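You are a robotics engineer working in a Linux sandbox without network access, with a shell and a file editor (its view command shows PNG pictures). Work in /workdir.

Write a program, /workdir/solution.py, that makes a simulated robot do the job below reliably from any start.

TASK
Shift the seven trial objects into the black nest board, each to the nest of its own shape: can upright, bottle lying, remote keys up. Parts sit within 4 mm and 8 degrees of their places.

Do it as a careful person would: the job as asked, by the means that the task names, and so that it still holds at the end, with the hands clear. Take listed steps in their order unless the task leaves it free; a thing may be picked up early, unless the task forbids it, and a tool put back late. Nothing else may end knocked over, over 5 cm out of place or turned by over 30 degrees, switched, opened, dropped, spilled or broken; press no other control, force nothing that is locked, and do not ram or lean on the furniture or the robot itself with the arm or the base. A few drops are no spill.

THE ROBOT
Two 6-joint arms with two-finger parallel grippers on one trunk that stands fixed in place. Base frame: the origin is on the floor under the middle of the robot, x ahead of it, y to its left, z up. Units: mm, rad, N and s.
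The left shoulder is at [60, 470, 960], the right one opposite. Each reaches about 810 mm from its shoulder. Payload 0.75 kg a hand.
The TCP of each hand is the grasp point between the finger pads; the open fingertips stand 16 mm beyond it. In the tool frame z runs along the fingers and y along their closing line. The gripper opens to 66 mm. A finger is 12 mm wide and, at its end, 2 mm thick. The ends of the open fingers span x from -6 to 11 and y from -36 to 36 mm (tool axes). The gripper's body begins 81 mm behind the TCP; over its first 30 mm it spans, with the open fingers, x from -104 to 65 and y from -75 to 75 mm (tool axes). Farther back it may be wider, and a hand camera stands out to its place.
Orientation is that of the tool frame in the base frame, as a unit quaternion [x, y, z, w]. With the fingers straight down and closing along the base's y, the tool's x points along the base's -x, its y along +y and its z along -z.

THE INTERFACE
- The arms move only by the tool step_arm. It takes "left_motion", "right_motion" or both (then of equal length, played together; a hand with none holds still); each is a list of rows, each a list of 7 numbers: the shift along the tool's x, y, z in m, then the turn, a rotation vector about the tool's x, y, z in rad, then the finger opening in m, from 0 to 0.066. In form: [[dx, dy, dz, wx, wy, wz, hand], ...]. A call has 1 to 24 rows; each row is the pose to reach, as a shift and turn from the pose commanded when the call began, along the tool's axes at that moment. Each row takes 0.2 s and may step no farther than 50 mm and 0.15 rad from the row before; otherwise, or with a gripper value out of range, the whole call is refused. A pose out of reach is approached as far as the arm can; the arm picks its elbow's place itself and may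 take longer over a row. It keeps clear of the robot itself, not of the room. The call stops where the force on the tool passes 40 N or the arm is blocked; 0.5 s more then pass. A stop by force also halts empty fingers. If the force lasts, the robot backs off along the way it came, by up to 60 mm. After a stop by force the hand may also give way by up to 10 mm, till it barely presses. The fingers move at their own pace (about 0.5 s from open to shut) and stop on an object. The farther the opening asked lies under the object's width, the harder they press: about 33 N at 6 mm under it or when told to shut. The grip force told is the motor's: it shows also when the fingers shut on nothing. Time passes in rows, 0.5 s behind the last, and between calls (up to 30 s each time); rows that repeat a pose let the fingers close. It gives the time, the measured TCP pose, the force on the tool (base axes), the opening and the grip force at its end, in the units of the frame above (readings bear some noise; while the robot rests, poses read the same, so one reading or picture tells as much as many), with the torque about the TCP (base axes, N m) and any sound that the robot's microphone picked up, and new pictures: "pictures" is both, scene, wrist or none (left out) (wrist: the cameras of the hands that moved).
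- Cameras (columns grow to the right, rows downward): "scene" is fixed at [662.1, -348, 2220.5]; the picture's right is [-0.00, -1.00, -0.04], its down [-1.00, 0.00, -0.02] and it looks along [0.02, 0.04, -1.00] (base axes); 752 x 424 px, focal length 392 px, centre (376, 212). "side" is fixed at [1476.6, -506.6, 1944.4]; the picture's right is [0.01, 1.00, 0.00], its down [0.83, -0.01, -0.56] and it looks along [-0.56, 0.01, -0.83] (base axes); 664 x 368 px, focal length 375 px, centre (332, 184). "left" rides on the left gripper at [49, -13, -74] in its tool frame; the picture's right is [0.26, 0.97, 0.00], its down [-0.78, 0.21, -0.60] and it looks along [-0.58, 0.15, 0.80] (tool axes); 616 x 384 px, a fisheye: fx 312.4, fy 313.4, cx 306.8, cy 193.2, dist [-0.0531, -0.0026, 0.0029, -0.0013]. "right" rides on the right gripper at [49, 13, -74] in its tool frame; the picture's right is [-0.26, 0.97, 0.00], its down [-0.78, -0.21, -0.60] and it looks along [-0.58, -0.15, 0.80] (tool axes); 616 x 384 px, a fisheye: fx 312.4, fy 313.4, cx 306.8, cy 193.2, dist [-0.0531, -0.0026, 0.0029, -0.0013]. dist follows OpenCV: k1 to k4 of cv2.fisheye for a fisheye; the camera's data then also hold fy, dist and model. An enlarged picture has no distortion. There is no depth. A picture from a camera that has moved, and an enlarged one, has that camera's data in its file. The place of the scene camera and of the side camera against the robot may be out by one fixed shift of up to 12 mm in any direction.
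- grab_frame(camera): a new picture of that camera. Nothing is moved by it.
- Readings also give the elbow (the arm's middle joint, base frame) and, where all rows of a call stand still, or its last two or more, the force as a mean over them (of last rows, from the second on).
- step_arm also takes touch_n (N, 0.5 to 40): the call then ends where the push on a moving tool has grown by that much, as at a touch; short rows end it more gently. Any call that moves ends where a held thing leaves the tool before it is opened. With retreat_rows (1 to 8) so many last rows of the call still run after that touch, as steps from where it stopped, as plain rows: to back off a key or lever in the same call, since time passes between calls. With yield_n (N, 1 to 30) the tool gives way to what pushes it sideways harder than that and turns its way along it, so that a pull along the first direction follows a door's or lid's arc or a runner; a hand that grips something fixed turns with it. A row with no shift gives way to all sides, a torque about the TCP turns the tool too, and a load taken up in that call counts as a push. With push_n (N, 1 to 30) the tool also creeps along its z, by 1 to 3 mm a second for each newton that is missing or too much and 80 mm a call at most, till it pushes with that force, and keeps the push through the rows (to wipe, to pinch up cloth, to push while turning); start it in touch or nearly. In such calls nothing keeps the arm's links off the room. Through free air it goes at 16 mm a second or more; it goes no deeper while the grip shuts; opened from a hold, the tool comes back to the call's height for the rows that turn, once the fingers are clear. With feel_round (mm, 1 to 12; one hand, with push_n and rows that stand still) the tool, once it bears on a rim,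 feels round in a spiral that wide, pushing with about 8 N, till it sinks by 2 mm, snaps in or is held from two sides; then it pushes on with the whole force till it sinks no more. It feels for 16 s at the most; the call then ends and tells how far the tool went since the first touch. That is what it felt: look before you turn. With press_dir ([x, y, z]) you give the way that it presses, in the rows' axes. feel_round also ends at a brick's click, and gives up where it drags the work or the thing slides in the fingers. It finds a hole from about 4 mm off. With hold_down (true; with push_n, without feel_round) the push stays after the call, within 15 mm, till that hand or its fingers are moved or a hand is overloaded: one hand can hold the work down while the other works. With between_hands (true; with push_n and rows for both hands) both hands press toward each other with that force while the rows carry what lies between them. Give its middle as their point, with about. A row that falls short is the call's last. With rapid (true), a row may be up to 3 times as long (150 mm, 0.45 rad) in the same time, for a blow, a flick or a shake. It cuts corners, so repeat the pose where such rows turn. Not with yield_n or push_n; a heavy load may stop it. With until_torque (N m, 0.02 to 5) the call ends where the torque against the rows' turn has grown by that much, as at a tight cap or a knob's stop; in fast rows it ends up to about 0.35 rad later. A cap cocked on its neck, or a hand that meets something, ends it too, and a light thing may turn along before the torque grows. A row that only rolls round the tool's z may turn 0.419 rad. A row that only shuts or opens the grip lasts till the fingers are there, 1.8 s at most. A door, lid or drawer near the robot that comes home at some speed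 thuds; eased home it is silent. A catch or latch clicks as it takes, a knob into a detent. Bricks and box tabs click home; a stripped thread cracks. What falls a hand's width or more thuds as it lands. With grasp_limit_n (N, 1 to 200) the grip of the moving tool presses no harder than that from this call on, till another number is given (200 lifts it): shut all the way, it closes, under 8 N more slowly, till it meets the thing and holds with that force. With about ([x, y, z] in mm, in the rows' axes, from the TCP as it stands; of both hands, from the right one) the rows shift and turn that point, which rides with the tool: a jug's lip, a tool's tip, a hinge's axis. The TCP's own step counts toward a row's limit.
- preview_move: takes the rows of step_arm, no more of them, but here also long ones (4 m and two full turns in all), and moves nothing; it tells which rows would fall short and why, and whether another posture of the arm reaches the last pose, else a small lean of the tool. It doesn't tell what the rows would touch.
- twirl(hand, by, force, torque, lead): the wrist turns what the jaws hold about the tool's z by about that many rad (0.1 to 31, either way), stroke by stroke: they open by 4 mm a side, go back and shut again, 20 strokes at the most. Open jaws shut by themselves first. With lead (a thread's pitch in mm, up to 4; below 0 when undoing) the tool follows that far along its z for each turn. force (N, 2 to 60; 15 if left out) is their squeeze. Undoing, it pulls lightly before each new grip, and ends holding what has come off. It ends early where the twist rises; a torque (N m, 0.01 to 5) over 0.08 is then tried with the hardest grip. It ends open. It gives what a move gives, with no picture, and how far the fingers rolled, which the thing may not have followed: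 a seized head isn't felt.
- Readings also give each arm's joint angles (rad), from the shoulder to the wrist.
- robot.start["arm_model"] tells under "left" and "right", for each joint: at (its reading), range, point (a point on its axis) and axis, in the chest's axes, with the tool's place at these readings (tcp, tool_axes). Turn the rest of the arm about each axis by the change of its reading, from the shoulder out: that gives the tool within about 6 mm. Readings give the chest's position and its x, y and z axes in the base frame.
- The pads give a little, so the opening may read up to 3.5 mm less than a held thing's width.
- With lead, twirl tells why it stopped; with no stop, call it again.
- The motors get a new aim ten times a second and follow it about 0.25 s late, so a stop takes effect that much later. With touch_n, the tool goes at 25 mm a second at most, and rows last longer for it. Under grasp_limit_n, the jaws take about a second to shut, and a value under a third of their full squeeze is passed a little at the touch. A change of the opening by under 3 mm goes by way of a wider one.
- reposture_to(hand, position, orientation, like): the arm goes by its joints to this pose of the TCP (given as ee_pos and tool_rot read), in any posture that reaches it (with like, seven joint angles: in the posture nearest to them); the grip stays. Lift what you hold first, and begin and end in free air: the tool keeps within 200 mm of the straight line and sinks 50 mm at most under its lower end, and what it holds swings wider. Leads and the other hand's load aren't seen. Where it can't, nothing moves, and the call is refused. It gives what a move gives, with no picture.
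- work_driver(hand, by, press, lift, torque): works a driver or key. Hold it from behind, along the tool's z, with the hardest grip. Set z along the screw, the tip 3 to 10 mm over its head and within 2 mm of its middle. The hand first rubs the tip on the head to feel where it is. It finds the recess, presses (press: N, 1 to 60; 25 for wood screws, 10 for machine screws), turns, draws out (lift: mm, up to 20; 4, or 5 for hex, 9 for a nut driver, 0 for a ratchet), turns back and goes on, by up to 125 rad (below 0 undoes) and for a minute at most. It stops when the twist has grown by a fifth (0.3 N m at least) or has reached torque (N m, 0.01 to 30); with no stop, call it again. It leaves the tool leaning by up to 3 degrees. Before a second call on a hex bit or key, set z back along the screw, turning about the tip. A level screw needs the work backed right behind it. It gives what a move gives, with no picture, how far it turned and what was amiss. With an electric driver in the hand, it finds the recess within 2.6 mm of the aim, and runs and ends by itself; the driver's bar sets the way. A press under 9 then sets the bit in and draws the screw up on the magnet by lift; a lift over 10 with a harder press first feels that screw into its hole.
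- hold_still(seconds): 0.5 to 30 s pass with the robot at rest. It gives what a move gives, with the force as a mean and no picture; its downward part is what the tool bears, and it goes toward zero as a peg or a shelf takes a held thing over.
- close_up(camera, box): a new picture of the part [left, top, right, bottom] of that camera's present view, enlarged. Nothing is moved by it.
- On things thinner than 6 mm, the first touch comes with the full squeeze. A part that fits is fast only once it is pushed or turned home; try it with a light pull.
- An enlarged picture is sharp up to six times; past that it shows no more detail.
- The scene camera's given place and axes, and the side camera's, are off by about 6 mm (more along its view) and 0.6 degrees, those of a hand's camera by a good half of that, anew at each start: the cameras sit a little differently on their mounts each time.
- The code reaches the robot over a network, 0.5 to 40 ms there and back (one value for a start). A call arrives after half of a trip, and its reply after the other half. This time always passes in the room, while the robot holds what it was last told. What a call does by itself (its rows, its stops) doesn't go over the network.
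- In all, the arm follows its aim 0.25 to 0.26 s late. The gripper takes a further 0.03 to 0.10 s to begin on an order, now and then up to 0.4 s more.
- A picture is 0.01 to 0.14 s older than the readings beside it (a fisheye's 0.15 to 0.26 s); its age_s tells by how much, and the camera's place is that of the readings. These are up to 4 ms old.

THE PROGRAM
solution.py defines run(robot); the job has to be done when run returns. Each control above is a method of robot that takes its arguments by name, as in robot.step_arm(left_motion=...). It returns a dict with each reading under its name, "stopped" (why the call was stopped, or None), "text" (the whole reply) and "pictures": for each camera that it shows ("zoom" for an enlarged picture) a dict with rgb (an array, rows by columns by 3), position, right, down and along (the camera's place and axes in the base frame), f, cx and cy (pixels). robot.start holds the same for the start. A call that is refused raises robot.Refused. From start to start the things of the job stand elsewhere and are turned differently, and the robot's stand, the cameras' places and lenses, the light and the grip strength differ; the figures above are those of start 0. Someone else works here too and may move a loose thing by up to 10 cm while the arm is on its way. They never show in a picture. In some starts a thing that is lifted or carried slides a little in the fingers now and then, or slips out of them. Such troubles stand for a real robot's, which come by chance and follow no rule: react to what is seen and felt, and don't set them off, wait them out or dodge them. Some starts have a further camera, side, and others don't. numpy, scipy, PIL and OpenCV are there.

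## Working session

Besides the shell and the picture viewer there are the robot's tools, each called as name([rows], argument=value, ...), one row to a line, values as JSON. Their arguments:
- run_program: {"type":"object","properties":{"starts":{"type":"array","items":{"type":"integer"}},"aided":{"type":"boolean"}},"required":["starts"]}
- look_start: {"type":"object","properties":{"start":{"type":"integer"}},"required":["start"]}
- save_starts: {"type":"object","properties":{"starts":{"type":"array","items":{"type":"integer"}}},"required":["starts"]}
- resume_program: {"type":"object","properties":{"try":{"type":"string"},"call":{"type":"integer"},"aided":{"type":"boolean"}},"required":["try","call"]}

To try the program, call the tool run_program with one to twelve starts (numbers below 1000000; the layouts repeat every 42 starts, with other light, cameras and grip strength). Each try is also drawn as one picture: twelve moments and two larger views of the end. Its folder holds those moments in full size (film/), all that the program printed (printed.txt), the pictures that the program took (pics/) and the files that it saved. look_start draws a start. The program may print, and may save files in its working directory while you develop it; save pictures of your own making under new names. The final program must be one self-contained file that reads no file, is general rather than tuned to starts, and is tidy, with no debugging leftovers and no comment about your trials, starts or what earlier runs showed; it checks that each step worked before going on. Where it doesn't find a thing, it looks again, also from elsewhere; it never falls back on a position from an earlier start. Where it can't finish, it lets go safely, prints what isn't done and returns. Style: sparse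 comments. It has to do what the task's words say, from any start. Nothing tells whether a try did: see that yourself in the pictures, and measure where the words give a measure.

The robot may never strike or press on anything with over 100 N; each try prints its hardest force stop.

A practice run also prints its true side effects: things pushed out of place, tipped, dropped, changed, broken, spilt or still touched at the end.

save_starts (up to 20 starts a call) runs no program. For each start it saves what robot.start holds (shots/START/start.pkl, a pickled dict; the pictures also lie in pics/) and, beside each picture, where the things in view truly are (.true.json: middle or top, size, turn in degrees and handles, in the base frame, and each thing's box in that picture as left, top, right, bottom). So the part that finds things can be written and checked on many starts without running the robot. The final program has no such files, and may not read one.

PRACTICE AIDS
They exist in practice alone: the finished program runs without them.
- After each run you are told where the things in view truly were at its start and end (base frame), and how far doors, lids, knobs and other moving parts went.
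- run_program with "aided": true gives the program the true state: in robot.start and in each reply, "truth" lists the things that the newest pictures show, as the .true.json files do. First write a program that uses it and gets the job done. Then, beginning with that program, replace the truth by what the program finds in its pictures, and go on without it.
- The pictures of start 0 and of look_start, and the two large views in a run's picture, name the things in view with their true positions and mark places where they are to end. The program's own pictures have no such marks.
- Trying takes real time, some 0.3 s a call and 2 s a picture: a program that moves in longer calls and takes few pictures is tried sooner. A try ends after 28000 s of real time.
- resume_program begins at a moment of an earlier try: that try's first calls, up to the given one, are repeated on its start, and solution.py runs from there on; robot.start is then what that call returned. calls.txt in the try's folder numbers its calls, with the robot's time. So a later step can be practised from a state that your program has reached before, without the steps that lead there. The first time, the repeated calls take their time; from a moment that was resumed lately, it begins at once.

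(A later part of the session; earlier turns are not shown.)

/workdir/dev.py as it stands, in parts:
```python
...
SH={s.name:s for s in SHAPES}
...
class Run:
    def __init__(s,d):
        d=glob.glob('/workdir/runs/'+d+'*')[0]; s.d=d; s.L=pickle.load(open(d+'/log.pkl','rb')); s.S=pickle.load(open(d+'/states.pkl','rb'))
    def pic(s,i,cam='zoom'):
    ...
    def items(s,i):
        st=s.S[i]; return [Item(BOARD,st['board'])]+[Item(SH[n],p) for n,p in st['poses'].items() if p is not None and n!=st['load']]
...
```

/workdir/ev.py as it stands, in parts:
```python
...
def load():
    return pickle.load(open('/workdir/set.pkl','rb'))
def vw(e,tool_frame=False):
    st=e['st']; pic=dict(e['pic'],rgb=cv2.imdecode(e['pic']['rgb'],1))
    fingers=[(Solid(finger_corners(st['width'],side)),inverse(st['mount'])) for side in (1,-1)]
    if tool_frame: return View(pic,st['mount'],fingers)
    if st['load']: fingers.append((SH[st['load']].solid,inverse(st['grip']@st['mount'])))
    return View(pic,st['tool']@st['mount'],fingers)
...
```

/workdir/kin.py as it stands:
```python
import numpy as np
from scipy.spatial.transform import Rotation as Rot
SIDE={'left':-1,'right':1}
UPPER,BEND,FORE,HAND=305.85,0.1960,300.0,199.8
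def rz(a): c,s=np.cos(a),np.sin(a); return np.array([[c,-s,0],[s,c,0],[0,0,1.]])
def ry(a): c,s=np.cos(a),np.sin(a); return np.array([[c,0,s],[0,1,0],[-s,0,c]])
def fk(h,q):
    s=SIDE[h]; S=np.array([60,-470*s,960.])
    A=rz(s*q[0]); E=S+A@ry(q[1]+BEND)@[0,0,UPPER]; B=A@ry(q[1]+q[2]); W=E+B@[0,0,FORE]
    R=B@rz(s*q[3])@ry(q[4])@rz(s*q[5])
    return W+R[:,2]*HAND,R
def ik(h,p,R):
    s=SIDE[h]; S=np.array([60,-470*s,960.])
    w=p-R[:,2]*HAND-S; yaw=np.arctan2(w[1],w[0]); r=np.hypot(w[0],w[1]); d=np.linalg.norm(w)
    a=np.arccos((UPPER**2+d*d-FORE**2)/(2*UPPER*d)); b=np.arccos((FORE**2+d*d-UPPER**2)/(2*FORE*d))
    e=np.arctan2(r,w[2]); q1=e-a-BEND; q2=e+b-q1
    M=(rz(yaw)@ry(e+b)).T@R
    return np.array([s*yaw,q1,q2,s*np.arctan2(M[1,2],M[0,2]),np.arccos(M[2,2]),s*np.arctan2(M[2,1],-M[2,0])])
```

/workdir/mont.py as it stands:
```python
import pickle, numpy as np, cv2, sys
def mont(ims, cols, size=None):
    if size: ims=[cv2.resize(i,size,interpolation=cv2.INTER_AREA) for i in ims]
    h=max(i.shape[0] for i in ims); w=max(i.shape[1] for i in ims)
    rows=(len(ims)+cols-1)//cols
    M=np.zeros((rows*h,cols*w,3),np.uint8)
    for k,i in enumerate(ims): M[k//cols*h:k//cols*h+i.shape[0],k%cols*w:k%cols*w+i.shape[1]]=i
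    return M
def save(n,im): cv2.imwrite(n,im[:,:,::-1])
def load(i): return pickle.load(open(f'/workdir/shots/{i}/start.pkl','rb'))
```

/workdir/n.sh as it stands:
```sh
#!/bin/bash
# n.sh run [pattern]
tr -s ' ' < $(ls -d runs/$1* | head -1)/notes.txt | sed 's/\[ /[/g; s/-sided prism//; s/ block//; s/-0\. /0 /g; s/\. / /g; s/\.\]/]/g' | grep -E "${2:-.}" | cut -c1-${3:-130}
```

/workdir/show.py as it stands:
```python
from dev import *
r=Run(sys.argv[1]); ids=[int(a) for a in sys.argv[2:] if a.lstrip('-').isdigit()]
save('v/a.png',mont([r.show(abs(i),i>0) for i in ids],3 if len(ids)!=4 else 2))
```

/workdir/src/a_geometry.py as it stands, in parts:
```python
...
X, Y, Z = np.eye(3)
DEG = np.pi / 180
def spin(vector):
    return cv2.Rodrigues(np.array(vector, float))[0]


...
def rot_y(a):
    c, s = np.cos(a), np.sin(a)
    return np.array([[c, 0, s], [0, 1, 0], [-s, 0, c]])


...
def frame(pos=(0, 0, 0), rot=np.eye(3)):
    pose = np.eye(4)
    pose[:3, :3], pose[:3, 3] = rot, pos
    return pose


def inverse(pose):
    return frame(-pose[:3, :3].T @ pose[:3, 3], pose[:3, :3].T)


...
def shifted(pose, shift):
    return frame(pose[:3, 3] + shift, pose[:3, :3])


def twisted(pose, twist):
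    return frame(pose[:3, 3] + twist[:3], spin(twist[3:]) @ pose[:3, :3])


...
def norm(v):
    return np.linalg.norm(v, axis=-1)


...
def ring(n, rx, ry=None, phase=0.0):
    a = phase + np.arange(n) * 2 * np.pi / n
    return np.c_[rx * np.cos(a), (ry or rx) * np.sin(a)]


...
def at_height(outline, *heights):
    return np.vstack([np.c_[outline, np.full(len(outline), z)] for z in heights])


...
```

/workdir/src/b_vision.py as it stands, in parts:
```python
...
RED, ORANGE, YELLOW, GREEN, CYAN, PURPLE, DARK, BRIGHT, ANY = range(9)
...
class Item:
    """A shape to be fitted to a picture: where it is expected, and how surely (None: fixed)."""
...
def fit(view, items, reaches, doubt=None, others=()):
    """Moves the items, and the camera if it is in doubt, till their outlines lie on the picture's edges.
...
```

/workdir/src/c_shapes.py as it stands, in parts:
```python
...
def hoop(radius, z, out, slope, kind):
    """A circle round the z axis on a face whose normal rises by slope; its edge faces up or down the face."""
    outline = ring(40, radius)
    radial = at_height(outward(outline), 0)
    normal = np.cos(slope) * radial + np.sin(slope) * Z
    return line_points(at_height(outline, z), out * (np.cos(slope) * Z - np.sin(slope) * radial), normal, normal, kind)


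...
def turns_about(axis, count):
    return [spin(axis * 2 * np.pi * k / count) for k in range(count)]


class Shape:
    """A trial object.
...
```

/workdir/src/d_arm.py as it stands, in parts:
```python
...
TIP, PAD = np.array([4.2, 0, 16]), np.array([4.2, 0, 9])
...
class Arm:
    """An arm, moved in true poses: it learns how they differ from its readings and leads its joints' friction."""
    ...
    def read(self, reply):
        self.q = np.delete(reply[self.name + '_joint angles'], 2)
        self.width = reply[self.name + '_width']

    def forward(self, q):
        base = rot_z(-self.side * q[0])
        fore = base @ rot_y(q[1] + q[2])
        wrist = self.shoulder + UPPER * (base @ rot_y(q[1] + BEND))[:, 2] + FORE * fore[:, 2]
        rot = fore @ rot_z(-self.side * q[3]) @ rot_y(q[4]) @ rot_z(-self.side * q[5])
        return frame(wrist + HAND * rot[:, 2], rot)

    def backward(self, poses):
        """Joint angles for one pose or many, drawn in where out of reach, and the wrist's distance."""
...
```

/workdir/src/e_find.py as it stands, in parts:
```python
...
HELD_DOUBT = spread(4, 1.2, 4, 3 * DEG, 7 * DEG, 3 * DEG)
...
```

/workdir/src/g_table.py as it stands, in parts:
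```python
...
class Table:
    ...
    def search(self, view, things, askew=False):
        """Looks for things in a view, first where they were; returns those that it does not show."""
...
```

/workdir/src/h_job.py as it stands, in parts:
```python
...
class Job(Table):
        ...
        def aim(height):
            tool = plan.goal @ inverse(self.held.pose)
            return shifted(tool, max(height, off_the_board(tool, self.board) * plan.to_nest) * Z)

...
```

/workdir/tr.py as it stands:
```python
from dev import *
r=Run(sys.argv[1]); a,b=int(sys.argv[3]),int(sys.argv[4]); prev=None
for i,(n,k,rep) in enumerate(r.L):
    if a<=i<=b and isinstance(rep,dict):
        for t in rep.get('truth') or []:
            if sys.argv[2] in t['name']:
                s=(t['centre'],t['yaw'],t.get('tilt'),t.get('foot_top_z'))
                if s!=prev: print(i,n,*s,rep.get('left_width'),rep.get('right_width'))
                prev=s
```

```bash
cd /workdir && for r in 014_start2 014_start5 014_start36 015_start42 015_start46 015_start49 015_start55; do echo $r; ./n.sh $r 'HELD can|held can' | head -5; done; cat edit.py
```

```text
014_start2
 16 HELD can 234 0.69 [0.2 -0.1 -1.2 0.4 0.4 0.4] 48.80
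 20 held can 234 0.69 [0.1 0 -0.1 0.1 0 0.2] 48.80
 22 held can 234 0.73 [0 0.1 -0.1 -0.1 -0.1 -0.1] 48.80
 26 held can 205 0.79 [0 0 0 0 0 0.1] 48.80
014_start5
 18 HELD can 168 0.85 [-0.9 -0.4 -0.2 -0.3 -0.6 1.7] 48.80
 23 held can 168 0.79 [0 0.2 -0.1 -0.3 0 0.1] 48.80
 25 held can 168 0.79 [0 0 0 -0.2 0 0.3] 48.80
 29 held can 169 0.73 [0 0 0 -0.1 0 0.2] 48.80
014_start36
 16 HELD can 209 0.75 [0.1 0 -1.1 -0.1 -0.3 -0.9] 48.80
 20 held can 210 0.78 [0 0.1 -0.1 0 -0.1 -0.3] 48.80
 22 held can 210 0.76 [0 0 0 0 0 -0.2] 48.80
 26 held can 188 0.74 [0 0 0.1 -0.1 0.1 -0.1] 48.80
015_start42
 27 HELD can 151 0.70 [-3.6 -0.1 1.4 1.3 -5.9 -0.1] 49.20
 32 held can 150 0.66 [-0.1 0 0.1 0.1 0.1 0.4] 49.20
 34 held can 150 0.66 [0 0 0.1 0 0 0.2] 49.20
 38 held can 150 0.67 [0 0 0 0 0 0.1] 49.20
015_start46
 16 HELD can 210 0.76 [-0.5 -0.1 -0.2 -0.2 -1.1 0.4] 49.00
 20 held can 210 0.74 [0.3 0.1 0.2 0 0.3 0.4] 48.70
 22 held can 205 0.86 [0.9 0 6.6 -0.1 1.6 -1.2] 48.70
 26 held can 185 0.86 [0 0.1 0.1 -0.1 0 -0.1] 48.70
015_start49
 18 HELD can 141 0.77 [-0.4 -0.7 1.1 0.6 1 0.8] 49.40
 23 held can 140 0.86 [0 0.2 -0.3 -0.3 -0.2 0 ] 49.40
 25 held can 141 0.85 [-0.1 0.3 -0.3 -0.3 -0.3 -0.1] 49.40
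 29 held can 140 0.86 [-0.1 0.1 -0.2 -0.2 -0.2 0 ] 49.40
015_start55
 18 HELD can 157 0.67 [-0.4 0.8 2.7 -1.2 0.6 0.1] 49.40
 23 held can 156 0.65 [-0.3 0.1 -0.1 -0.1 -0.3 0.3] 48.80
 25 held can 157 0.64 [-0.2 0 -0.1 0 -0.2 0.1] 48.80
 29 held can 165 0.66 [-1.5 -0.6 -1.7 1.4 -4.1 0.3] 48.80
def sub(f,a,b):
    f='/workdir/src/'+f; s=open(f).read(); assert s.count(a)==1,(f,a,s.count(a)); open(f,'w').write(s.replace(a,b))
def cut(f,a,b,new):
    f='/workdir/src/'+f; s=open(f).read(); assert s.count(a)==1,(f,a,s.count(a)); i=s.index(a); j=s.index(b,i+1) if b else len(s); open(f,'w').write(s[:i]+new+s[j:])
```

```bash
cd /workdir && cat > can_try.py <<'E'
from ev import *
S=load(); old=SH['can']
fixes={'42':[-3.6,-0.1,1.4,1.3,-5.9,-0.1],'55':[-0.4,0.8,2.7,-1.2,0.6,0.1]}
def variant(extra,profile=[(23, -44), (24.7, -36.5), (24.7, 29.3), (21.7, 38.1), (20.8, 42.4)],lid=hoop(19.9, 43.9, -1, np.pi / 2, DARK)):
    body = np.vstack([at_height(ring(32, radius), z) for radius, z in profile])
    lines = [lid, hoop(21.7, 38.1, 1, 0.4, RED), hoop(24.7, 30, -1, 0.2, RED), hoop(24.7, 23.8, 1, 0, ANY), hoop(24.7, -28.3, -1, 0, RED)]+extra
    return Shape('can', [(body, ANY)], lines, (RED, 30 * Z[None], 6000), turns_about(Z, 24), [], [], (38,), 0.5)
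P2=[(23, -44), (24.7, -36.5), (24.7, 29.3), (21.7, 38.1), (21.0, 43.3)]
Vs={'old':old,'a':variant([hoop(19.15,40.8,-1,2.6,BRIGHT)]),'b':variant([hoop(19.15,40.8,-1,2.6,BRIGHT)],P2,hoop(19.75,43.7,-1,np.pi/2,DARK)),
 'c':variant([hoop(19.15,40.8,-1,2.6,BRIGHT),hoop(17.6,39.7,-1,2.6,BRIGHT)],P2,hoop(19.75,43.7,-1,np.pi/2,DARK)),
 'd':variant([hoop(18.9,41.5,-1,2.3,BRIGHT)],P2,hoop(19.75,43.7,-1,np.pi/2,DARK))}
seen=set()
for e in S:
    st=e['st']
    if st['load']=='can' and e['run'] not in seen:
        seen.add(e['run']); v=vw(e,True); p=inverse(st['grip']); k=e['run'][-2:]
        if k in fixes: p=twisted(p,-np.array(fixes[k])*[1,1,1,DEG,DEG,DEG])
        down=-st['tool'][2,:3]; row=[]
        for n,sh in Vs.items():
            it=Item(sh,p,HELD_DOUBT); fit(v,[it],(5,4,3,3)); wrong=0
            for start,reach in [(shifted(p,s*down),r) for s,r in((0,7),(4,7),(8,12),(0,14),(0,28))]+[(frame(PAD,rot_y(s*DEG))@frame(-PAD)@p,28) for s in (12,-12,25,-25)]:
                o=Item(sh,start,HELD_DOUBT); fit(v,[o],np.geomspace(reach,3,7))
                if norm(o.pose[:3,3]-it.pose[:3,3])>2: wrong=max(wrong,o.match)
            row.append('%s %.2f/%.2f %4.1f'%(n,it.match,wrong,(it.pose[:3,3]-p[:3,3])@down))
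        print(k,' | '.join(row))
E
python3 can_try.py
```

```text
t2 old 0.65/0.47 -0.1 | a 0.67/0.46 -0.2 | b 0.77/0.48 -0.2 | c 0.73/0.44 -0.2 | d 0.77/0.46 -0.1
36 old 0.77/0.60 -0.1 | a 0.73/0.61  0.2 | b 0.76/0.58  0.3 | c 0.73/0.57  0.3 | d 0.75/0.58  0.4
t5 old 0.88/0.72  0.0 | a 0.86/0.66  0.1 | b 0.82/0.66  0.2 | c 0.77/0.58  0.1 | d 0.81/0.66  0.2
42 old 0.65/0.74  1.9 | a 0.61/0.64  0.8 | b 0.77/0.79 -0.4 | c 0.64/0.52 -0.6 | d 0.73/0.79 -0.6
46 old 0.73/0.60 -0.0 | a 0.80/0.56  0.3 | b 0.79/0.60  0.7 | c 0.75/0.54  0.7 | d 0.73/0.57  1.0
49 old 0.79/0.70  0.1 | a 0.83/0.70 -0.1 | b 0.78/0.70 -0.7 | c 0.73/0.61 -0.8 | d 0.81/0.70 -0.8
55 old 0.58/0.69  0.7 | a 0.55/0.60  0.6 | b 0.60/0.71 -1.0 | c 0.51/0.64 -0.7 | d 0.53/0.74 -0.9
62 old 0.73/0.74 -0.1 | a 0.81/0.58  0.0 | b 0.71/0.62  0.1 | c 0.70/0.54 -0.0 | d 0.70/0.61  0.2
64 old 0.76/0.67 -0.0 | a 0.78/0.62  0.1 | b 0.77/0.75  0.2 | c 0.68/0.56  0.2 | d 0.77/0.63  0.2
```

```bash
cd /workdir && python3 tr.py 015_start42 can 20 45; python3 tr.py 015_start55 can 14 35;  ./n.sh 015_start42 | awk '$1>=27 && $1<=41'
```

```text
20 close_up [405.0, 109.0, 794.0] 170.0 0 [750.0, 838.0] None None
20 close_up [828.0, 75.0, 901.0] -90.0 0 [750.0, 1052.0] None None
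21 step_arm [405.0, 109.0, 794.0] 170.0 0 [750.0, 838.0] 66.1 65.9
21 step_arm [828.0, 75.0, 901.0] -90.0 0 [750.0, 1052.0] 66.1 65.9
22 close_up [405.0, 109.0, 794.0] 170.0 0 [750.0, 838.0] None None
22 close_up [828.0, 75.0, 901.0] -90.0 0 [750.0, 1052.0] None None
23 step_arm [405.0, 109.0, 794.0] 170.0 0 [750.0, 838.0] 66.1 65.9
23 step_arm [828.0, 75.0, 901.0] -90.0 0 [750.0, 1052.0] 66.1 65.9
24 step_arm [405.0, 109.0, 794.0] 170.0 0 [750.0, 838.0] 66.1 65.9
24 step_arm [828.0, 75.0, 901.0] -90.0 0 [750.0, 1052.0] 66.1 65.9
25 step_arm [404.0, 110.0, 794.0] 170.0 0 [750.0, 838.0] 66.1 49.2
25 step_arm [828.0, 75.0, 901.0] -90.0 0 [750.0, 1052.0] 66.1 49.2
26 step_arm [402.0, 108.0, 808.0] 170.0 1 [764.0, 853.0] 66.1 49.2
26 step_arm [828.0, 75.0, 901.0] -90.0 0 [750.0, 1052.0] 66.1 49.2
27 close_up [402.0, 108.0, 808.0] 170.0 1 [764.0, 853.0] None None
27 close_up [828.0, 75.0, 901.0] -90.0 0 [750.0, 1052.0] None None
28 step_arm [400.0, 107.0, 869.0] 170.0 2 [824.0, 914.0] 66.1 49.2
28 step_arm [828.0, 75.0, 901.0] -90.0 0 [750.0, 1052.0] 66.1 49.2
29 step_arm [404.0, -234.0, 856.0] -78.0 8 [808.0, 904.0] 66.1 49.2
30 step_arm [383.0, -287.0, 873.0] -60.0 6 [826.0, 920.0] 66.1 49.2
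31 step_arm [384.0, -287.0, 834.0] -60.0 6 [786.0, 881.0] 66.1 49.2
33 step_arm [386.0, -288.0, 818.0] -60.0 6 [771.0, 865.0] 66.1 49.2
35 step_arm [386.0, -288.0, 817.0] -60.0 6 [770.0, 864.0] 66.1 49.2
36 step_arm [387.0, -288.0, 810.0] -60.0 6 [763.0, 857.0] 66.1 49.2
37 step_arm [386.0, -287.0, 806.0] -60.0 6 [759.0, 853.0] 66.1 49.2
39 step_arm [385.0, -287.0, 800.0] -59.0 0 [756.0, 844.0] 66.1 65.8
14 step_arm [361.0, 167.0, 794.0] 101.0 0 [750.0, 838.0] 65.8 66.0
14 step_arm [778.0, 125.0, 901.0] -90.0 0 [750.0, 1052.0] 65.8 66.0
15 step_arm [361.0, 167.0, 794.0] 101.0 0 [750.0, 838.0] 65.8 66.0
15 step_arm [778.0, 125.0, 901.0] -90.0 0 [750.0, 1052.0] 65.8 66.0
16 step_arm [364.0, 166.0, 794.0] 101.0 0 [750.0, 838.0] 65.8 49.4
16 step_arm [778.0, 125.0, 901.0] -90.0 0 [750.0, 1052.0] 65.8 49.4
17 step_arm [363.0, 165.0, 811.0] 101.0 0 [767.0, 855.0] 65.8 49.4
17 step_arm [778.0, 125.0, 901.0] -90.0 0 [750.0, 1052.0] 65.8 49.4
18 close_up [363.0, 165.0, 811.0] 101.0 0 [767.0, 855.0] None None
18 close_up [778.0, 125.0, 901.0] -90.0 0 [750.0, 1052.0] None None
19 step_arm [363.0, 163.0, 881.0] 101.0 1 [836.0, 925.0] 65.8 49.4
19 step_arm [778.0, 125.0, 901.0] -90.0 0 [750.0, 1052.0] 65.8 49.4
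20 step_arm [399.0, -29.0, 828.0] 22.0 31 [773.0, 884.0] 65.8 49.4
21 step_arm [340.0, -236.0, 886.0] -83.0 1 [841.0, 931.0] 65.8 49.4
22 step_arm [341.0, -237.0, 834.0] -83.0 1 [789.0, 878.0] 65.8 48.8
24 step_arm [338.0, -235.0, 822.0] -83.0 1 [777.0, 866.0] 65.8 48.8
26 step_arm [339.0, -237.0, 818.0] -83.0 1 [773.0, 862.0] 65.8 48.8
27 step_arm [337.0, -237.0, 810.0] -83.0 1 [765.0, 854.0] 65.8 48.8
28 step_arm [339.0, -238.0, 806.0] -83.0 1 [762.0, 851.0] 65.8 48.8
30 step_arm [339.0, -238.0, 800.0] -83.0 0 [756.0, 844.0] 65.8 66.0
 27 HELD can 151 0.70 [-3.6 -0.1 1.4 1.3 -5.9 -0.1] 49.20
 32 held can 150 0.66 [-0.1 0 0.1 0.1 0.1 0.4] 49.20
 32 located right False [-4 1 -1.7 0.1 0.2 0.1] boa 115/0.96
 33 aim 17.00 [-0.7 -0.2 -2.6 0 0.2 0.1]
 34 held can 150 0.66 [0 0 0.1 0 0 0.2] 49.20
 34 located right False [0.2 -0.2 -0.6 0 0 0 ] boa 103/0.95
 35 aim 13.00 [-0.7 -0.6 -0.4 0 0.1 0 ]
 36 down 5 [0.8 -0.2 -0.2 0.1 -0.2 -0.1]
 37 down 0.50 [-0.1 1.1 0.7 0 -0.2 0.3]
 38 held can 150 0.67 [0 0 0 0 0 0.1] 49.20
 38 located right False [0.4 0.2 -0.6 0 -0.1 0 ] boa 90/0.96
 38 bottom [0.4 1.2 0.5 0 -0.3 0.2] 0.00
 38 sits can [0.4 1.2 0 ] 0.34
 41 located right False [0.5 -0.1 0.7 0 0.1 0 ] boa 224/0.98 can 128/0.84
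 41 sits can [-2.9 -0.2 -0.4] 0.70
```

```bash
cd /workdir && ./n.sh 015_start49 . 140 | awk '$1>=248 && $1<=277'; python3 tr.py 015_start49 cube 250 280 | grep -v close_up; python3 show.py 015_start49 252 254 259 264 269 276
```

```text
248 PLAN cube left 8.06 False [42 0.2]
254 not located left [(0, np.float64(0.0)), (0, np.float64(0.0)), (0, np.float64(0.0)), (0, np.float64(0.0)), (49, np.float64(0.0)), (0, np.
254 found cube 1.00 [197.5 268.7 16.9] [-1 0 0] True
254 sits cube [240.9 321.1 -6 ] 89.97
254 PLAN cube left 8.29 False [42 -0]
257 located left False [0.1 -0.7 2.4 0 0.1 0 ] cub 48/1.00
257 sits cube [241.2 322 -6.1] 89.97
259 located left False [0.1 0.1 0.5 0 0 0 ] cub 63/1.00
259 sits cube [241 321.9 -6.1] 89.97
261 grasp [-2.6 0.7 -1.6 0.4 0.2 -0.1]
262 width 33.20 34.00
264 HELD cube 71 0.99 [0.9 2.9 -0.5 0.3 -1.2 0.6] 33.20
269 held cube 71 0.99 [-0.1 0.1 0 -0.2 0 -0.1] 33.20
269 not located left [(48, np.float64(0.31)), (0, np.float64(0.0)), (0, np.float64(0.0)), (0, np.float64(0.0)), (0, np.float64(0.0)), (3, np
270 aim 7.00 [-1.1 3.4 -2.1 0.2 0.2 0.1]
271 held cube 71 1.00 [-0.1 0 0.1 0 0 -0.1] 33.20
271 not located left [(39, np.float64(0.49)), (0, np.float64(0.0)), (0, np.float64(0.0)), (0, np.float64(0.0)), (0, np.float64(0.0)), (0, np
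272 aim 3.00 [0.3 0.1 2 -0.2 -0.1 0.1]
273 down 0.50 [1.5 -2.1 4.7 -0.3 -0.4 -0.1]
276 located left False [-5.2 -1.3 -5.4 0.2 0.2 -0.4] boa 85/1.00 cub 105/0.88 ova 49/0.92
276 sits cube [-45.1 244.6 -6.2] 6.09
277 PLAN cube right 0.22 True [6 -0]
250 reposture_to [545.0, 63.0, 767.0] 177.0 0 [750.0, 784.0] 53.2 52.2
252 step_arm [626.0, 98.0, 767.0] 180.0 0 [750.0, 784.0] 55.8 52.2
262 step_arm [626.0, 95.0, 767.0] 180.0 0 [750.0, 784.0] 33.2 52.2
263 step_arm [625.0, 97.0, 784.0] 180.0 1 [766.0, 802.0] 33.2 52.2
265 step_arm [622.0, 98.0, 824.0] 180.0 3 [806.0, 842.0] 33.2 52.2
266 step_arm [459.0, 43.0, 810.0] -110.0 59 [780.0, 839.0] 33.2 52.2
267 step_arm [340.0, 24.0, 817.0] -26.0 89 [800.0, 835.0] 33.2 52.2
268 step_arm [340.0, 26.0, 783.0] -23.0 89 [766.0, 801.0] 33.2 52.2
270 step_arm [340.0, 27.0, 767.0] -20.0 89 [750.0, 785.0] 33.2 52.2
272 step_arm [342.0, 25.0, 767.0] -5.0 89 [750.0, 785.0] 33.2 52.2
273 step_arm [343.0, 23.0, 767.0] 6.0 89 [750.0, 784.0] 33.2 52.2
274 step_arm [343.0, 22.0, 767.0] -133.0 90 [750.0, 784.0] 51.3 52.2Traceback (most recent call last):
  File "/workdir/show.py", line 3, in <module>
    save('v/a.png',mont([r.show(abs(i),i>0) for i in ids],3 if len(ids)!=4 else 2))
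                         ~~~~~~^^^^^^^^^^^^
  File "/workdir/dev.py", line 39, in show
    p=s.pic(i); im=p['rgb'].copy()
  File "/workdir/dev.py", line 29, in pic
    p=s.L[i][2]['pictures'][cam]; return dict(p,rgb=cv2.imdecode(p['rgb'],1))
      ~~~~~~~~~~~~~~~~~~~~~^^^^^
KeyError: 'zoom'
```

```bash
cd /workdir && python3 - <<'E'
import glob,re,numpy as np
np.set_printoptions(precision=1,suppress=True)
R=[];A={}
for f in glob.glob('runs/01[45]_*/notes.txt'):
    for l in open(f):
        m=re.search(r'located (\w+) False \[([^\]]*)\]',l)
        if m: R.append([float(x) for x in m.group(2).split()])
        m=re.search(r'(aim|down|grasp) ?([\d.]*) \[([^\]]*)\]',l)
        if m: A.setdefault(m.group(1)+(m.group(2)[:2] if m.group(1)!='aim' or float(m.group(2))<14 else 'hi'),[]).append([float(x) for x in m.group(3).split()])
R=np.array(R); print(len(R),np.percentile(np.linalg.norm(R[:,:3],axis=1),[50,75,90,97,99,100]),np.percentile(np.linalg.norm(R[:,3:],axis=1),[50,75,90,97,99,100]))
for k,v in sorted(A.items()):
    v=np.array(v); print(k,len(v),'lat',np.percentile(np.hypot(v[:,0],v[:,1]),[50,90,100]),'z',np.percentile(v[:,2],[0,10,50,90,100]))
E
```

```text
672 [0.9 1.4 2.1 3.3 5.6 7.6] [0.1 0.2 0.3 0.4 0.7 1. ]
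aim13 62 lat [0.8 1.6 2.8] z [-4.8 -1.2 -0.3  0.8  2.5]
aim3. 26 lat [1.2 1.9 3.2] z [-3.7 -1.8 -0.2  2.   7.7]
aim7. 26 lat [1.4 3.2 3.6] z [-6.5 -2.2 -0.4  1.3  8.4]
aimhi 65 lat [1.2 2.  2.8] z [-4.3 -1.6 -0.5  0.8  2.9]
down0. 88 lat [0.9 1.6 3.5] z [-2.  -0.9  0.2  1.3 10.5]
down5 62 lat [0.7 1.4 2.4] z [-1.7 -1.   0.   1.1  2.1]
grasp 91 lat [1.1 2.1 4.3] z [-9.4 -1.9 -0.2  1.3 13.4]
```

```bash
cd /workdir && for f in runs/01[45]_*; do ./n.sh $(basename $f) 'grasp' | awk -v r=$(basename $f) '{gsub(/[\[\]]/," "); if ($5>3.5||$5<-3.5||$3*$3+$4*$4>9) print r,$0}'; done; ./n.sh 015_start46 . 120 | awk '$1>=212 && $1<=226'
```

```text
014_start2 239 grasp  -1.1 -1.2 -4.5 -0.3 0.6 -0.1 
014_start5 239 grasp  -0.2 -2.2 13.4 -0.3 -0.8 -0.3 
015_start42 158 grasp  -1.5 -2.2 -4.7 -0.4 0.3 0  
015_start62 215 grasp  -3.9 1.7 -9.4 -0.4 -0.2 -0.3 
212 PLAN oval left 8.90 True [-35.8 6 ]
218 located left False [0.2 0.4 2.4 0.1 -0.2 0 ] ova 95/0.95
218 sits oval [226.7 243.6 -6.3] 56.37
220 located left False [-0.3 -0.2 0.3 0 0 0 ] ova 100/0.95
220 sits oval [226.9 243.7 -6.4] 56.53
222 grasp [-0.3 -1.6 -0.4 0.3 -0.2 -0.3]
223 width 53.60 54.84
225 HELD oval 85 0.93 [-1.6 0.6 0.4 0 -0.2 0.9] 53.60
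```

```bash
cd /workdir && cat > jl.py <<'E'
from dev import *
import kin
r=Run(sys.argv[1]); a,b=int(sys.argv[2]),int(sys.argv[3]); name=sys.argv[4]
class R: start=r.L[0][2]
arm=Arm(R,name); aim=None
for i,(n,k,rep) in enumerate(r.L[:b+1]):
    if n=='reposture_to' and isinstance(rep,dict) and k['hand']==name: aim=frame(k['position'],Rotation.from_quat(k['orientation']).as_matrix())
    if n=='step_arm' and name+'_motion' in k and aim is not None:
        row=np.array(k[name+'_motion'][-1]); aim=aim@frame(row[:3]*1000,spin(row[3:6]))
        if rep['stopped']: arm.read(rep); aim=arm.forward(arm.q)
        if i>=a:
            arm.read(rep); qa,far=arm.backward(aim)
            print(i,len(k[name+'_motion']),'q',arm.q,'q-aim',(arm.q-qa)*1000,'z %.1f far %.0f'%(arm.forward(arm.q)[2,3],far),'F',np.array(rep[name+'_ft_force']))
E
python3 jl.py 015_start62 198 218 left | tr -s ' '; ./n.sh 015_start62 . 120 | awk '$1>=200 && $1<=218';  python3 jl.py 014_start5 232 241 right | tr -s ' ';  ./n.sh 014_start5 . 120 | awk '$1>=228 && $1<=246'
```

```text
198 16 q [ 0.78 0.85 1. -0.16 0.97 -2.5 ] q-aim [ -2.2 -58.01 133.79 6.72 -105.98 18.16] z 839.8 far 572 F [-15.5 15.1 0.2]
199 4 q [ 0.78 0.88 0.99 -0.17 0.98 -2.51] q-aim [ -8.03 -57.46 133.79 4.54 -107.98 13.53] z 825.7 far 573 F [-15.4 15.8 0.9]
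201 24 q [ 0.74 0.82 1.09 -0.04 0.86 -0.64] q-aim [ -5.25 -7.26 120.1 11.06 -97.95 -11.12] z 834.2 far 562 F [ 4.1 -5.3 -4.9]
202 14 q [0.72 0.81 1.08 0.04 0.84 0.54] q-aim [ -4.33 -10.51 123.17 19.28 -101.25 -19.3 ] z 845.3 far 563 F [ 14.1 -13.8 -5. ]
203 5 q [0.73 0.81 1.08 0.04 0.85 0.55] q-aim [ -7.12 -48.93 125.01 23.08 -106.27 -17.18] z 844.0 far 563 F [-16.9 13.7 1. ]
205 6 q [0.72 0.95 0.94 0.02 0.96 0.51] q-aim [ -5.6 -49.65 119.82 19.07 -100.32 -10.55] z 800.0 far 576 F [-17.6 14.9 2.1]
207 5 q [0.72 0.91 1.01 0.02 0.92 0.51] q-aim [ -5.6 -4.04 109.54 19.07 -103.54 -10.55] z 805.2 far 569 F [ 16.5 -15. -6. ]
208 24 q [ 0.76 0.91 1.03 -0.13 0.94 -1.76] q-aim [ -8.42 -6.04 125.81 9.17 -105.98 15.07] z 799.6 far 568 F [ 1.9 -1.1 -7.2]
209 10 q [ 0.78 0.9 1. -0.18 0.97 -2.45] q-aim [ -6.79 -10.58 129.97 1.09 -104.73 22.53] z 812.9 far 571 F [-0.8 1.3 -6.7]
210 4 q [ 0.78 0.89 1. -0.18 0.98 -2.46] q-aim [ -8.4 -14.22 136.97 1.09 -110.73 16.53] z 815.6 far 572 F [-1. 0.9 -7.3]
212 5 q [ 0.78 0.91 1.01 -0.2 0.93 -2.43] q-aim [ -9. -45.06 114.72 4.95 -94.59 11.85] z 805.6 far 570 F [-9.6 11.4 3.3]
214 5 q [ 0.76 0.97 0.96 -0.08 0.94 -2.52] q-aim [ -3.25 -49.77 120.58 11.83 -107.96 0.62] z 784.1 far 575 F [-16.9 14.9 2.2]
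215 4 q [ 0.76 1. 0.94 -0.09 0.94 -2.5 ] q-aim [ -7.58 -44.78 103.19 10.21 -91.79 1.38] z 768.5 far 575 F [-6. 4.8 6. ]
216 3 q [ 0.76 1.01 0.94 -0.09 0.94 -2.51] q-aim [ -7.58 -42.78 103.19 10.21 -89.79 -3.62] z 767.2 far 575 F [-12.2 11.9 4.9]
217 7 q [ 0.76 0.97 0.98 -0.09 0.94 -2.52] q-aim [ -5.58 1.91 101.76 9.88 -98.33 -0.86] z 779.5 far 571 F [ 16.9 -16.5 -6.7]
200 located left False [0.5 0.1 -0.7 0 0.3 -0.3] boa 56/1.00 bot 22/0.86 rem 27/0.93 thr 49/0.71
200 found three 0.96 [92 213.5 19.7] [0.1 -0.2 1 ] False
200 sits three [140.8 210.3 -4.2] 44.57
200 PLAN three left 4.88 False [-17.6 -11.2]
204 located left False [0.1 0.1 -0.6 0.1 0 0.2] boa 69/1.00 bot 43/0.98 thr 74/0.84
204 sits three [141.2 214.6 -6.3] 45.34
206 located left False [-1.4 -0.8 0.1 0.1 0 0.1] boa 52/1.00 thr 85/0.98
206 sits three [142.5 216.1 -6.7] 41.58
206 PLAN three left 4.67 False [18 0.5]
211 located left False [1.5 1.3 0.1 0.1 0 0 ] boa 53/1.00 rem 22/0.91 thr 53/0.81
211 sits three [142.1 215.9 -6.8] 41.56
213 located left False [0.4 -0.1 1.3 0.1 -0.1 -0.1] boa 52/1.00 thr 55/0.98
213 sits three [140.5 215.4 -7.5] 41.92
215 grasp [-3.9 1.7 -9.4 -0.4 -0.2 -0.3]
216 width 33.80 35.32
218 HELD three 77 0.97 [1.3 0.5 -0.1 1.7 3.5 0.7] 33.80
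228 located right False [0.1 -0.1 -0.4 0 0.1 0 ] boa 235/0.98 can 64/0.91 bot 81/0.98 rem 185/0.99 cub 38/1.00 ova 36/0.
228 sits remote [-0.7 0.5 0 ] 0.39
229 PLAN oval left 11.39 False [-48 -0]
235 located left False [0 0.6 0.7 0.1 0.1 0.1] ova 101/0.94
235 sits oval [212.5 68.7 -6 ] 60.18
237 located left False [-0.3 0.1 -0.4 0 0.1 0 ] ova 93/0.94
237 sits oval [212.7 68.6 -5.9] 60.20
239 grasp [-0.2 -2.2 13.4 -0.3 -0.8 -0.3]
239 TROUBLE the fingers do not get round the oval
243 missing []
243 PLAN oval left 12.69 False [-47.6 6.1]
```

```bash
cd /workdir && python3 jl.py 015_start62 120 200 left | tr -s ' ' | cut -c1-125 | awk 'NR%2'; grep -n 'reposture' runs/015_start62/calls.txt | head -20 | cut -c1-150
```

```text
123 22 q [ 0.7 0.4 1.78 -0.02 0.95 0.58] q-aim [-5.37 1.89 12.12 5.27 0. -8.02] z 840.4 far 428 F [-8.9 7.6 1.6]
126 6 q [ 0.7 0.47 1.8 -0.01 0.88 0.58] q-aim [-3.34 3.03 -3.84 1.69 6.77 -5.83] z 808.1 far 421 F [ 1.6 -1.8 5.1]
129 4 q [ 0.7 0.53 1.81 -0.01 0.8 0.58] q-aim [ 2.53 5.14 -4.69 1.69 3.2 -5.83] z 779.9 far 418 F [ 1.4 -1.8 3.7]
131 7 q [ 0.7 0.48 1.8 -0.01 0.88 0.58] q-aim [ 2.53 48.78 6.54 -0.31 4.53 -3.83] z 802.8 far 423 F [ -1.5 0.1 -10.2]
134 5 q [ 0.91 0.89 1.04 0.03 1.19 -2. ] q-aim [-4.33 9.57 11.17 -3.08 0.03 3.24] z 797.1 far 553 F [-12.7 17. 0.5]
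137 6 q [ 0.91 0.91 1.05 0.02 1.16 -2. ] q-aim [-0.83 12.95 -1.35 -1.3 9.96 2.24] z 785.0 far 551 F [-3.6 6. 2.7]
140 4 q [ 0.91 0.91 1.06 0.02 1.13 -2. ] q-aim [ 5.4 9.53 -0.3 -8.99 1.62 9.79] z 779.5 far 550 F [-1.7 0.9 4.8]
142 8 q [ 0.91 0.84 1.03 0.03 1.24 -2.01] q-aim [ 3.4 53.59 10.03 -2.99 -0.84 -0.21] z 827.4 far 556 F [-0.2 0.5 -7.5]
175 24 q [ 0.63 0.92 0.92 -0.13 1.16 0.69] q-aim [-1.85 12.07 0.43 6.37 12.14 -7.86] z 821.3 far 567 F [-19.1 13.7 -0.4]
177 4 q [ 0.63 0.92 0.93 -0.13 1.15 0.7 ] q-aim [ 2.16 56.05 -7.78 2.37 8.12 -2.86] z 820.0 far 565 F [ 19.2 -14.7 -4.2]
181 5 q [ 0.62 0.96 0.96 -0.13 1.04 0.71] q-aim [ 3.3 10.57 -10.7 -5.06 12.01 -3.53] z 782.8 far 561 F [ 4. -3. 4.5]
183 3 q [ 0.62 0.97 0.98 -0.13 1.01 0.71] q-aim [ 1.3 8.19 3.03 -1.06 0.12 -3.53] z 771.5 far 560 F [ 2. -3.9 5.2]
186 4 q [ 0.62 0.89 0.96 -0.12 1.12 0.69] q-aim [ 1.3 52.92 16.36 -1.39 -5.73 4.72] z 822.0 far 564 F [-0.6 0.4 -7.3]
188 6 q [ 0.93 0.77 1.32 0.24 0.97 -1.27] q-aim [ 2.69 7.67 -3.11 -6.73 5.86 0.91] z 792.4 far 512 F [ 1. -2.1 3.4]
192 6 q [ 0.93 0.78 1.33 0.24 0.93 -1.28] q-aim [ -4.89 -15.34 -2.6 1.71 -1.98 -2.34] z 780.9 far 511 F [ 4.9 -1.8 15.9]
194 3 q [ 0.93 0.79 1.32 0.24 0.94 -1.27] q-aim [ -5.5 -24.5 -0.11 1.71 -0.66 -7.8 ] z 781.7 far 513 F [-1.6 2. -0.6]
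198 16 q [ 0.78 0.85 1. -0.16 0.97 -2.5 ] q-aim [ -2.2 -58.01 133.79 6.72 -105.98 18.16] z 839.8 far 572 F [-15.5 15.1 0.2]
1:1 2.6 s reposture_to
2:2 4.9 s reposture_to
59:59 123.6 s reposture_to
94:94 182.8 s reposture_to
122:122 235.0 s reposture_to
146:146 275.4 s reposture_to
174:174 327.0 s reposture_to
234:234 444.8 s reposture_to
249:249 470.9 s reposture_to
257:257 491.4 s reposture_to
270:270 525.7 s reposture_to
336:336 686.0 s reposture_to
343:343 706.8 s reposture_to
```

```bash
cd /workdir && python3 jl.py 015_start62 194 198 left | tr -s ' ' | cut -c1-125; python3 - <<'E'
from dev import *
r=Run('015_start62')
for i in (194,195,198):
    n,k,rep=r.L[i]; print(i,n,np.array(k['left_motion'])[[0,-1]]*1000 if n=='step_arm' else k); print(rep['text'][:330]); 
import re,collections
C=collections.Counter()
for d in sorted(glob.glob('runs/01[45]_*')):
    L=pickle.load(open(d+'/log.pkl','rb'))
    for i,(n,k,rep) in enumerate(L):
        if isinstance(rep,dict) and n!='start':
            for l in rep['text'].split('\n'):
                if not re.match(r'(time|left_|right_|chest|truth)',l): C[re.sub(r'[-\d.]+','#',l)[:150]]+=1
        elif n!='start': C['REFUSED '+rep[:100]]+=1
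for k,v in C.most_common(20): print(v,k)
E
```

```text
194 3 q [ 0.93 0.79 1.32 0.24 0.94 -1.27] q-aim [ -5.5 -24.5 -0.11 1.71 -0.66 -7.8 ] z 781.7 far 513 F [-1.6 2. -0.6]
195 8 q [ 0.93 0.68 1.38 0.24 0.96 -1.26] q-aim [ -4.5 5.91 88.67 16.29 -88.52 -27.46] z 819.9 far 518 F [ 3.9 -5.3 -7.3]
198 16 q [ 0.78 0.85 1. -0.16 0.97 -2.5 ] q-aim [ -2.2 -58.01 133.79 6.72 -105.98 18.16] z 839.8 far 572 F [-15.5 15.1 0.2]
194 step_arm [[ 0.   0.   0.   0.   0.   0.  49.3]
 [ 0.   0.   0.   0.   0.   0.  49.3]]
time: 360.0
left_ee_pos: [349.9, 19.6, 781.4]
left_tool_rot: [0.855, 0.508, -0.089, 0.065]
left_ft_force: [-1.6, 2.0, -0.6]
left_mean force: [-1.61, 1.43, -0.27]
left_wrist_torque: [-0.07, -0.09, 0.05]
left_width: 49.7
left_grasp_force: 0.0
left_joint angles: [0.929, 0.787, 0.0, 1.319, 0.237, 0.935, -1.272]
left_elbow: [215.1, 2
195 step_arm [[ -8.7    7.59 -23.86 -41.64 -20.01   8.83  49.3 ]
 [-20.2    7.6  -75.87 -43.93 -23.35  12.71  49.3 ]]
time: 362.1
left_ee_pos: [344.3, 24.3, 819.5]
left_tool_rot: [0.854, 0.507, -0.09, 0.077]
left_ft_force: [3.9, -5.3, -7.3]
left_mean force: [4.51, -5.55, -6.76]
left_wrist_torque: [-0.23, -0.13, 0.07]
left_width: 49.7
left_grasp_force: 0.1
left_joint angles: [0.93, 0.684, 0.0, 1.375, 0.237, 0.96, -1.265]
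left_elbow: [203.0, 280.
198 step_arm [[   3.33    1.89   -0.75   -1.74    0.31   23.85   57.33]
 [ 117.49  134.98  -19.3   -42.77  429.55 1298.74   57.33]]
time: 371.4
left_ee_pos: [518.5, 58.7, 839.8]
left_tool_rot: [0.98, -0.1, 0.165, 0.045]
left_ft_force: [-15.5, 15.1, 0.2]
left_mean force: [-15.46, 14.96, 0.48]
left_wrist_torque: [-0.29, -0.11, 0.01]
left_width: 57.6
left_grasp_force: 0.0
left_joint angles: [0.775, 0.855, 0.0, 1.0, -0.162, 0.974, -2.499]
left_elbow: [250.5, 282
1361 right joints allow a turn about the tool's z of: [#, #]
990 # times; it has an f, cx and cy of its own
529 left joints allow a turn about the tool's z of: [#, #]
2 stopped in row # (right hand): the held thing left the tool; the commanded pose is now the measured one
1 left hand out of reach, approached as far as the arm can: row # (row #: joint # at its end (# is at the shoulder); short by # mm and # rad)
1 left hand out of reach, approached as far as the arm can: row # (row #: the arm can't take that pose from this posture; short by # mm and # rad)
```

```bash
cd /workdir && python3 - <<'E'
from dev import *
for d in sorted(glob.glob('runs/01[2-9]_*')):
    L=pickle.load(open(d+'/log.pkl','rb'))
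    for i,(n,k,rep) in enumerate(L):
        if isinstance(rep,dict) and n!='start':
            for l in rep['text'].split('\n'):
                if 'out of reach' in l: print(d,i,l,[np.round(rep[h+'_joint angles'],2) for h in('left',)],rep['stopped'],list(rep.keys()) if 0 else '')
L=pickle.load(open('runs/015_start62/log.pkl','rb'))
print(L[195][2]['text'][-400:]); print(np.array(L[195][1]['left_motion'])*1000); print(np.array(L[193][1]['left_motion'])*1000)
print([ (j['range']) for j in L[0][2]['arm_model']['left']['joints']] if 'joints' in L[0][2]['arm_model']['left'] else L[0][2]['arm_model']['left'])
E
```

```text
runs/014_start5 239 left hand out of reach, approached as far as the arm can: row 2 (row 2: joint 2 at its end (1 is at the shoulder); short by 7.0 mm and 0.0 rad) [array([ 0.67,  1.23,  0.  ,  0.62,  0.57,  0.52, -0.76])] None 
runs/015_start62 194 left hand out of reach, approached as far as the arm can: row 1 (row 1: the arm can't take that pose from this posture; short by 0.0 mm and 0.052 rad) [array([ 0.93,  0.79,  0.  ,  1.32,  0.24,  0.94, -1.27])] None 
7, -2.0, -0.1]
right_mean force: [3.0, -1.5, -0.67]
right_wrist_torque: [-0.01, 0.0, -0.05]
right_width: 51.9
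right_grasp_force: 0.0
right_joint angles: [-0.518, -0.358, 0.0, 2.121, -0.002, 1.4, -0.515]
right_elbow: [18.8, -445.0, 1258.1]
left joints allow a turn about the tool's z of: [1.745, -4.189]
chest position: [0.0, 0.0, 959.9]
chest axes: [[1.0, 0.0, 0.0], [0.0, 1.0, 0.0], [0.0, 0.0, 1.0]]
[[ -8.7    7.59 -23.86 -41.64 -20.01   8.83  49.3 ]
 [-12.28   8.59 -36.72 -44.18 -23.02  12.22  49.3 ]
 [-14.26   8.34 -46.51 -44.11 -23.11  12.33  49.3 ]
 [-16.24   8.09 -56.3  -44.05 -23.19  12.46  49.3 ]
 [-18.22   7.85 -66.08 -43.99 -23.27  12.58  49.3 ]
 [-20.2    7.6  -75.87 -43.93 -23.35  12.71  49.3 ]
 [-20.2    7.6  -75.87 -43.93 -23.35  12.71  49.3 ]
 [-20.2    7.6  -75.87 -43.93 -23.35  12.71  49.3 ]]
[[ 0.    0.    0.    0.   -0.   -1.07  0.  ]
 [-0.39  0.36 -1.04 -1.85 -0.88 -3.87  0.  ]
 [-1.78  2.24 -2.92 -5.45 -3.15 -2.38  0.  ]
 [-0.98  1.56 -0.18  0.63 -0.75 -5.65  0.  ]
 [ 0.09  0.14  3.46  7.11  2.27 -8.99  0.  ]
 [ 0.09  0.14  3.46  7.11  2.27 -8.99  0.  ]
 [ 0.09  0.14  3.46  7.11  2.27 -8.99  0.  ]]
{'at': [0.89169, 0.22864, 0.00017, 1.48999, -0.0007, 1.43518, 0.88925], 'range': [[-3.05433, 3.05433], [-1.81514, 1.22173], [0.0, 0.0], [0.03491, 3.10669], [-3.05433, 3.05433], [-1.8326, 2.19911], [-3.05433, 3.05433]], 'point': [[60.0, 470.0, -48.0], [60.0, 470.0, 0.0], [60.0, 470.0, 0.0], [139.1, 371.9, 278.7], [263.4, 218.0, 249.2], [325.5, 141.0, 234.5], [324.7, 142.1, 129.7]], 'axis': [[0.0, 0.0, -1.0], [0.7782, 0.628, 0.0], [0.0, 0.0, 0.0], [0.7782, 0.628, 0.0], [-0.6212, 0.7697, 0.1474], [0.7782, 0.628, 0.0007], [0.0073, -0.0101, 0.9999]], 'slides': [False, False, False, False, False, False, False], 'tcp': [324.1, 143.0, 34.7], 'tool_axes': [[-1.0, 0.0018, 0.0065], [0.0019, 0.9999, 0.0101], [-0.0065, 0.0101, -0.9999]]}
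```

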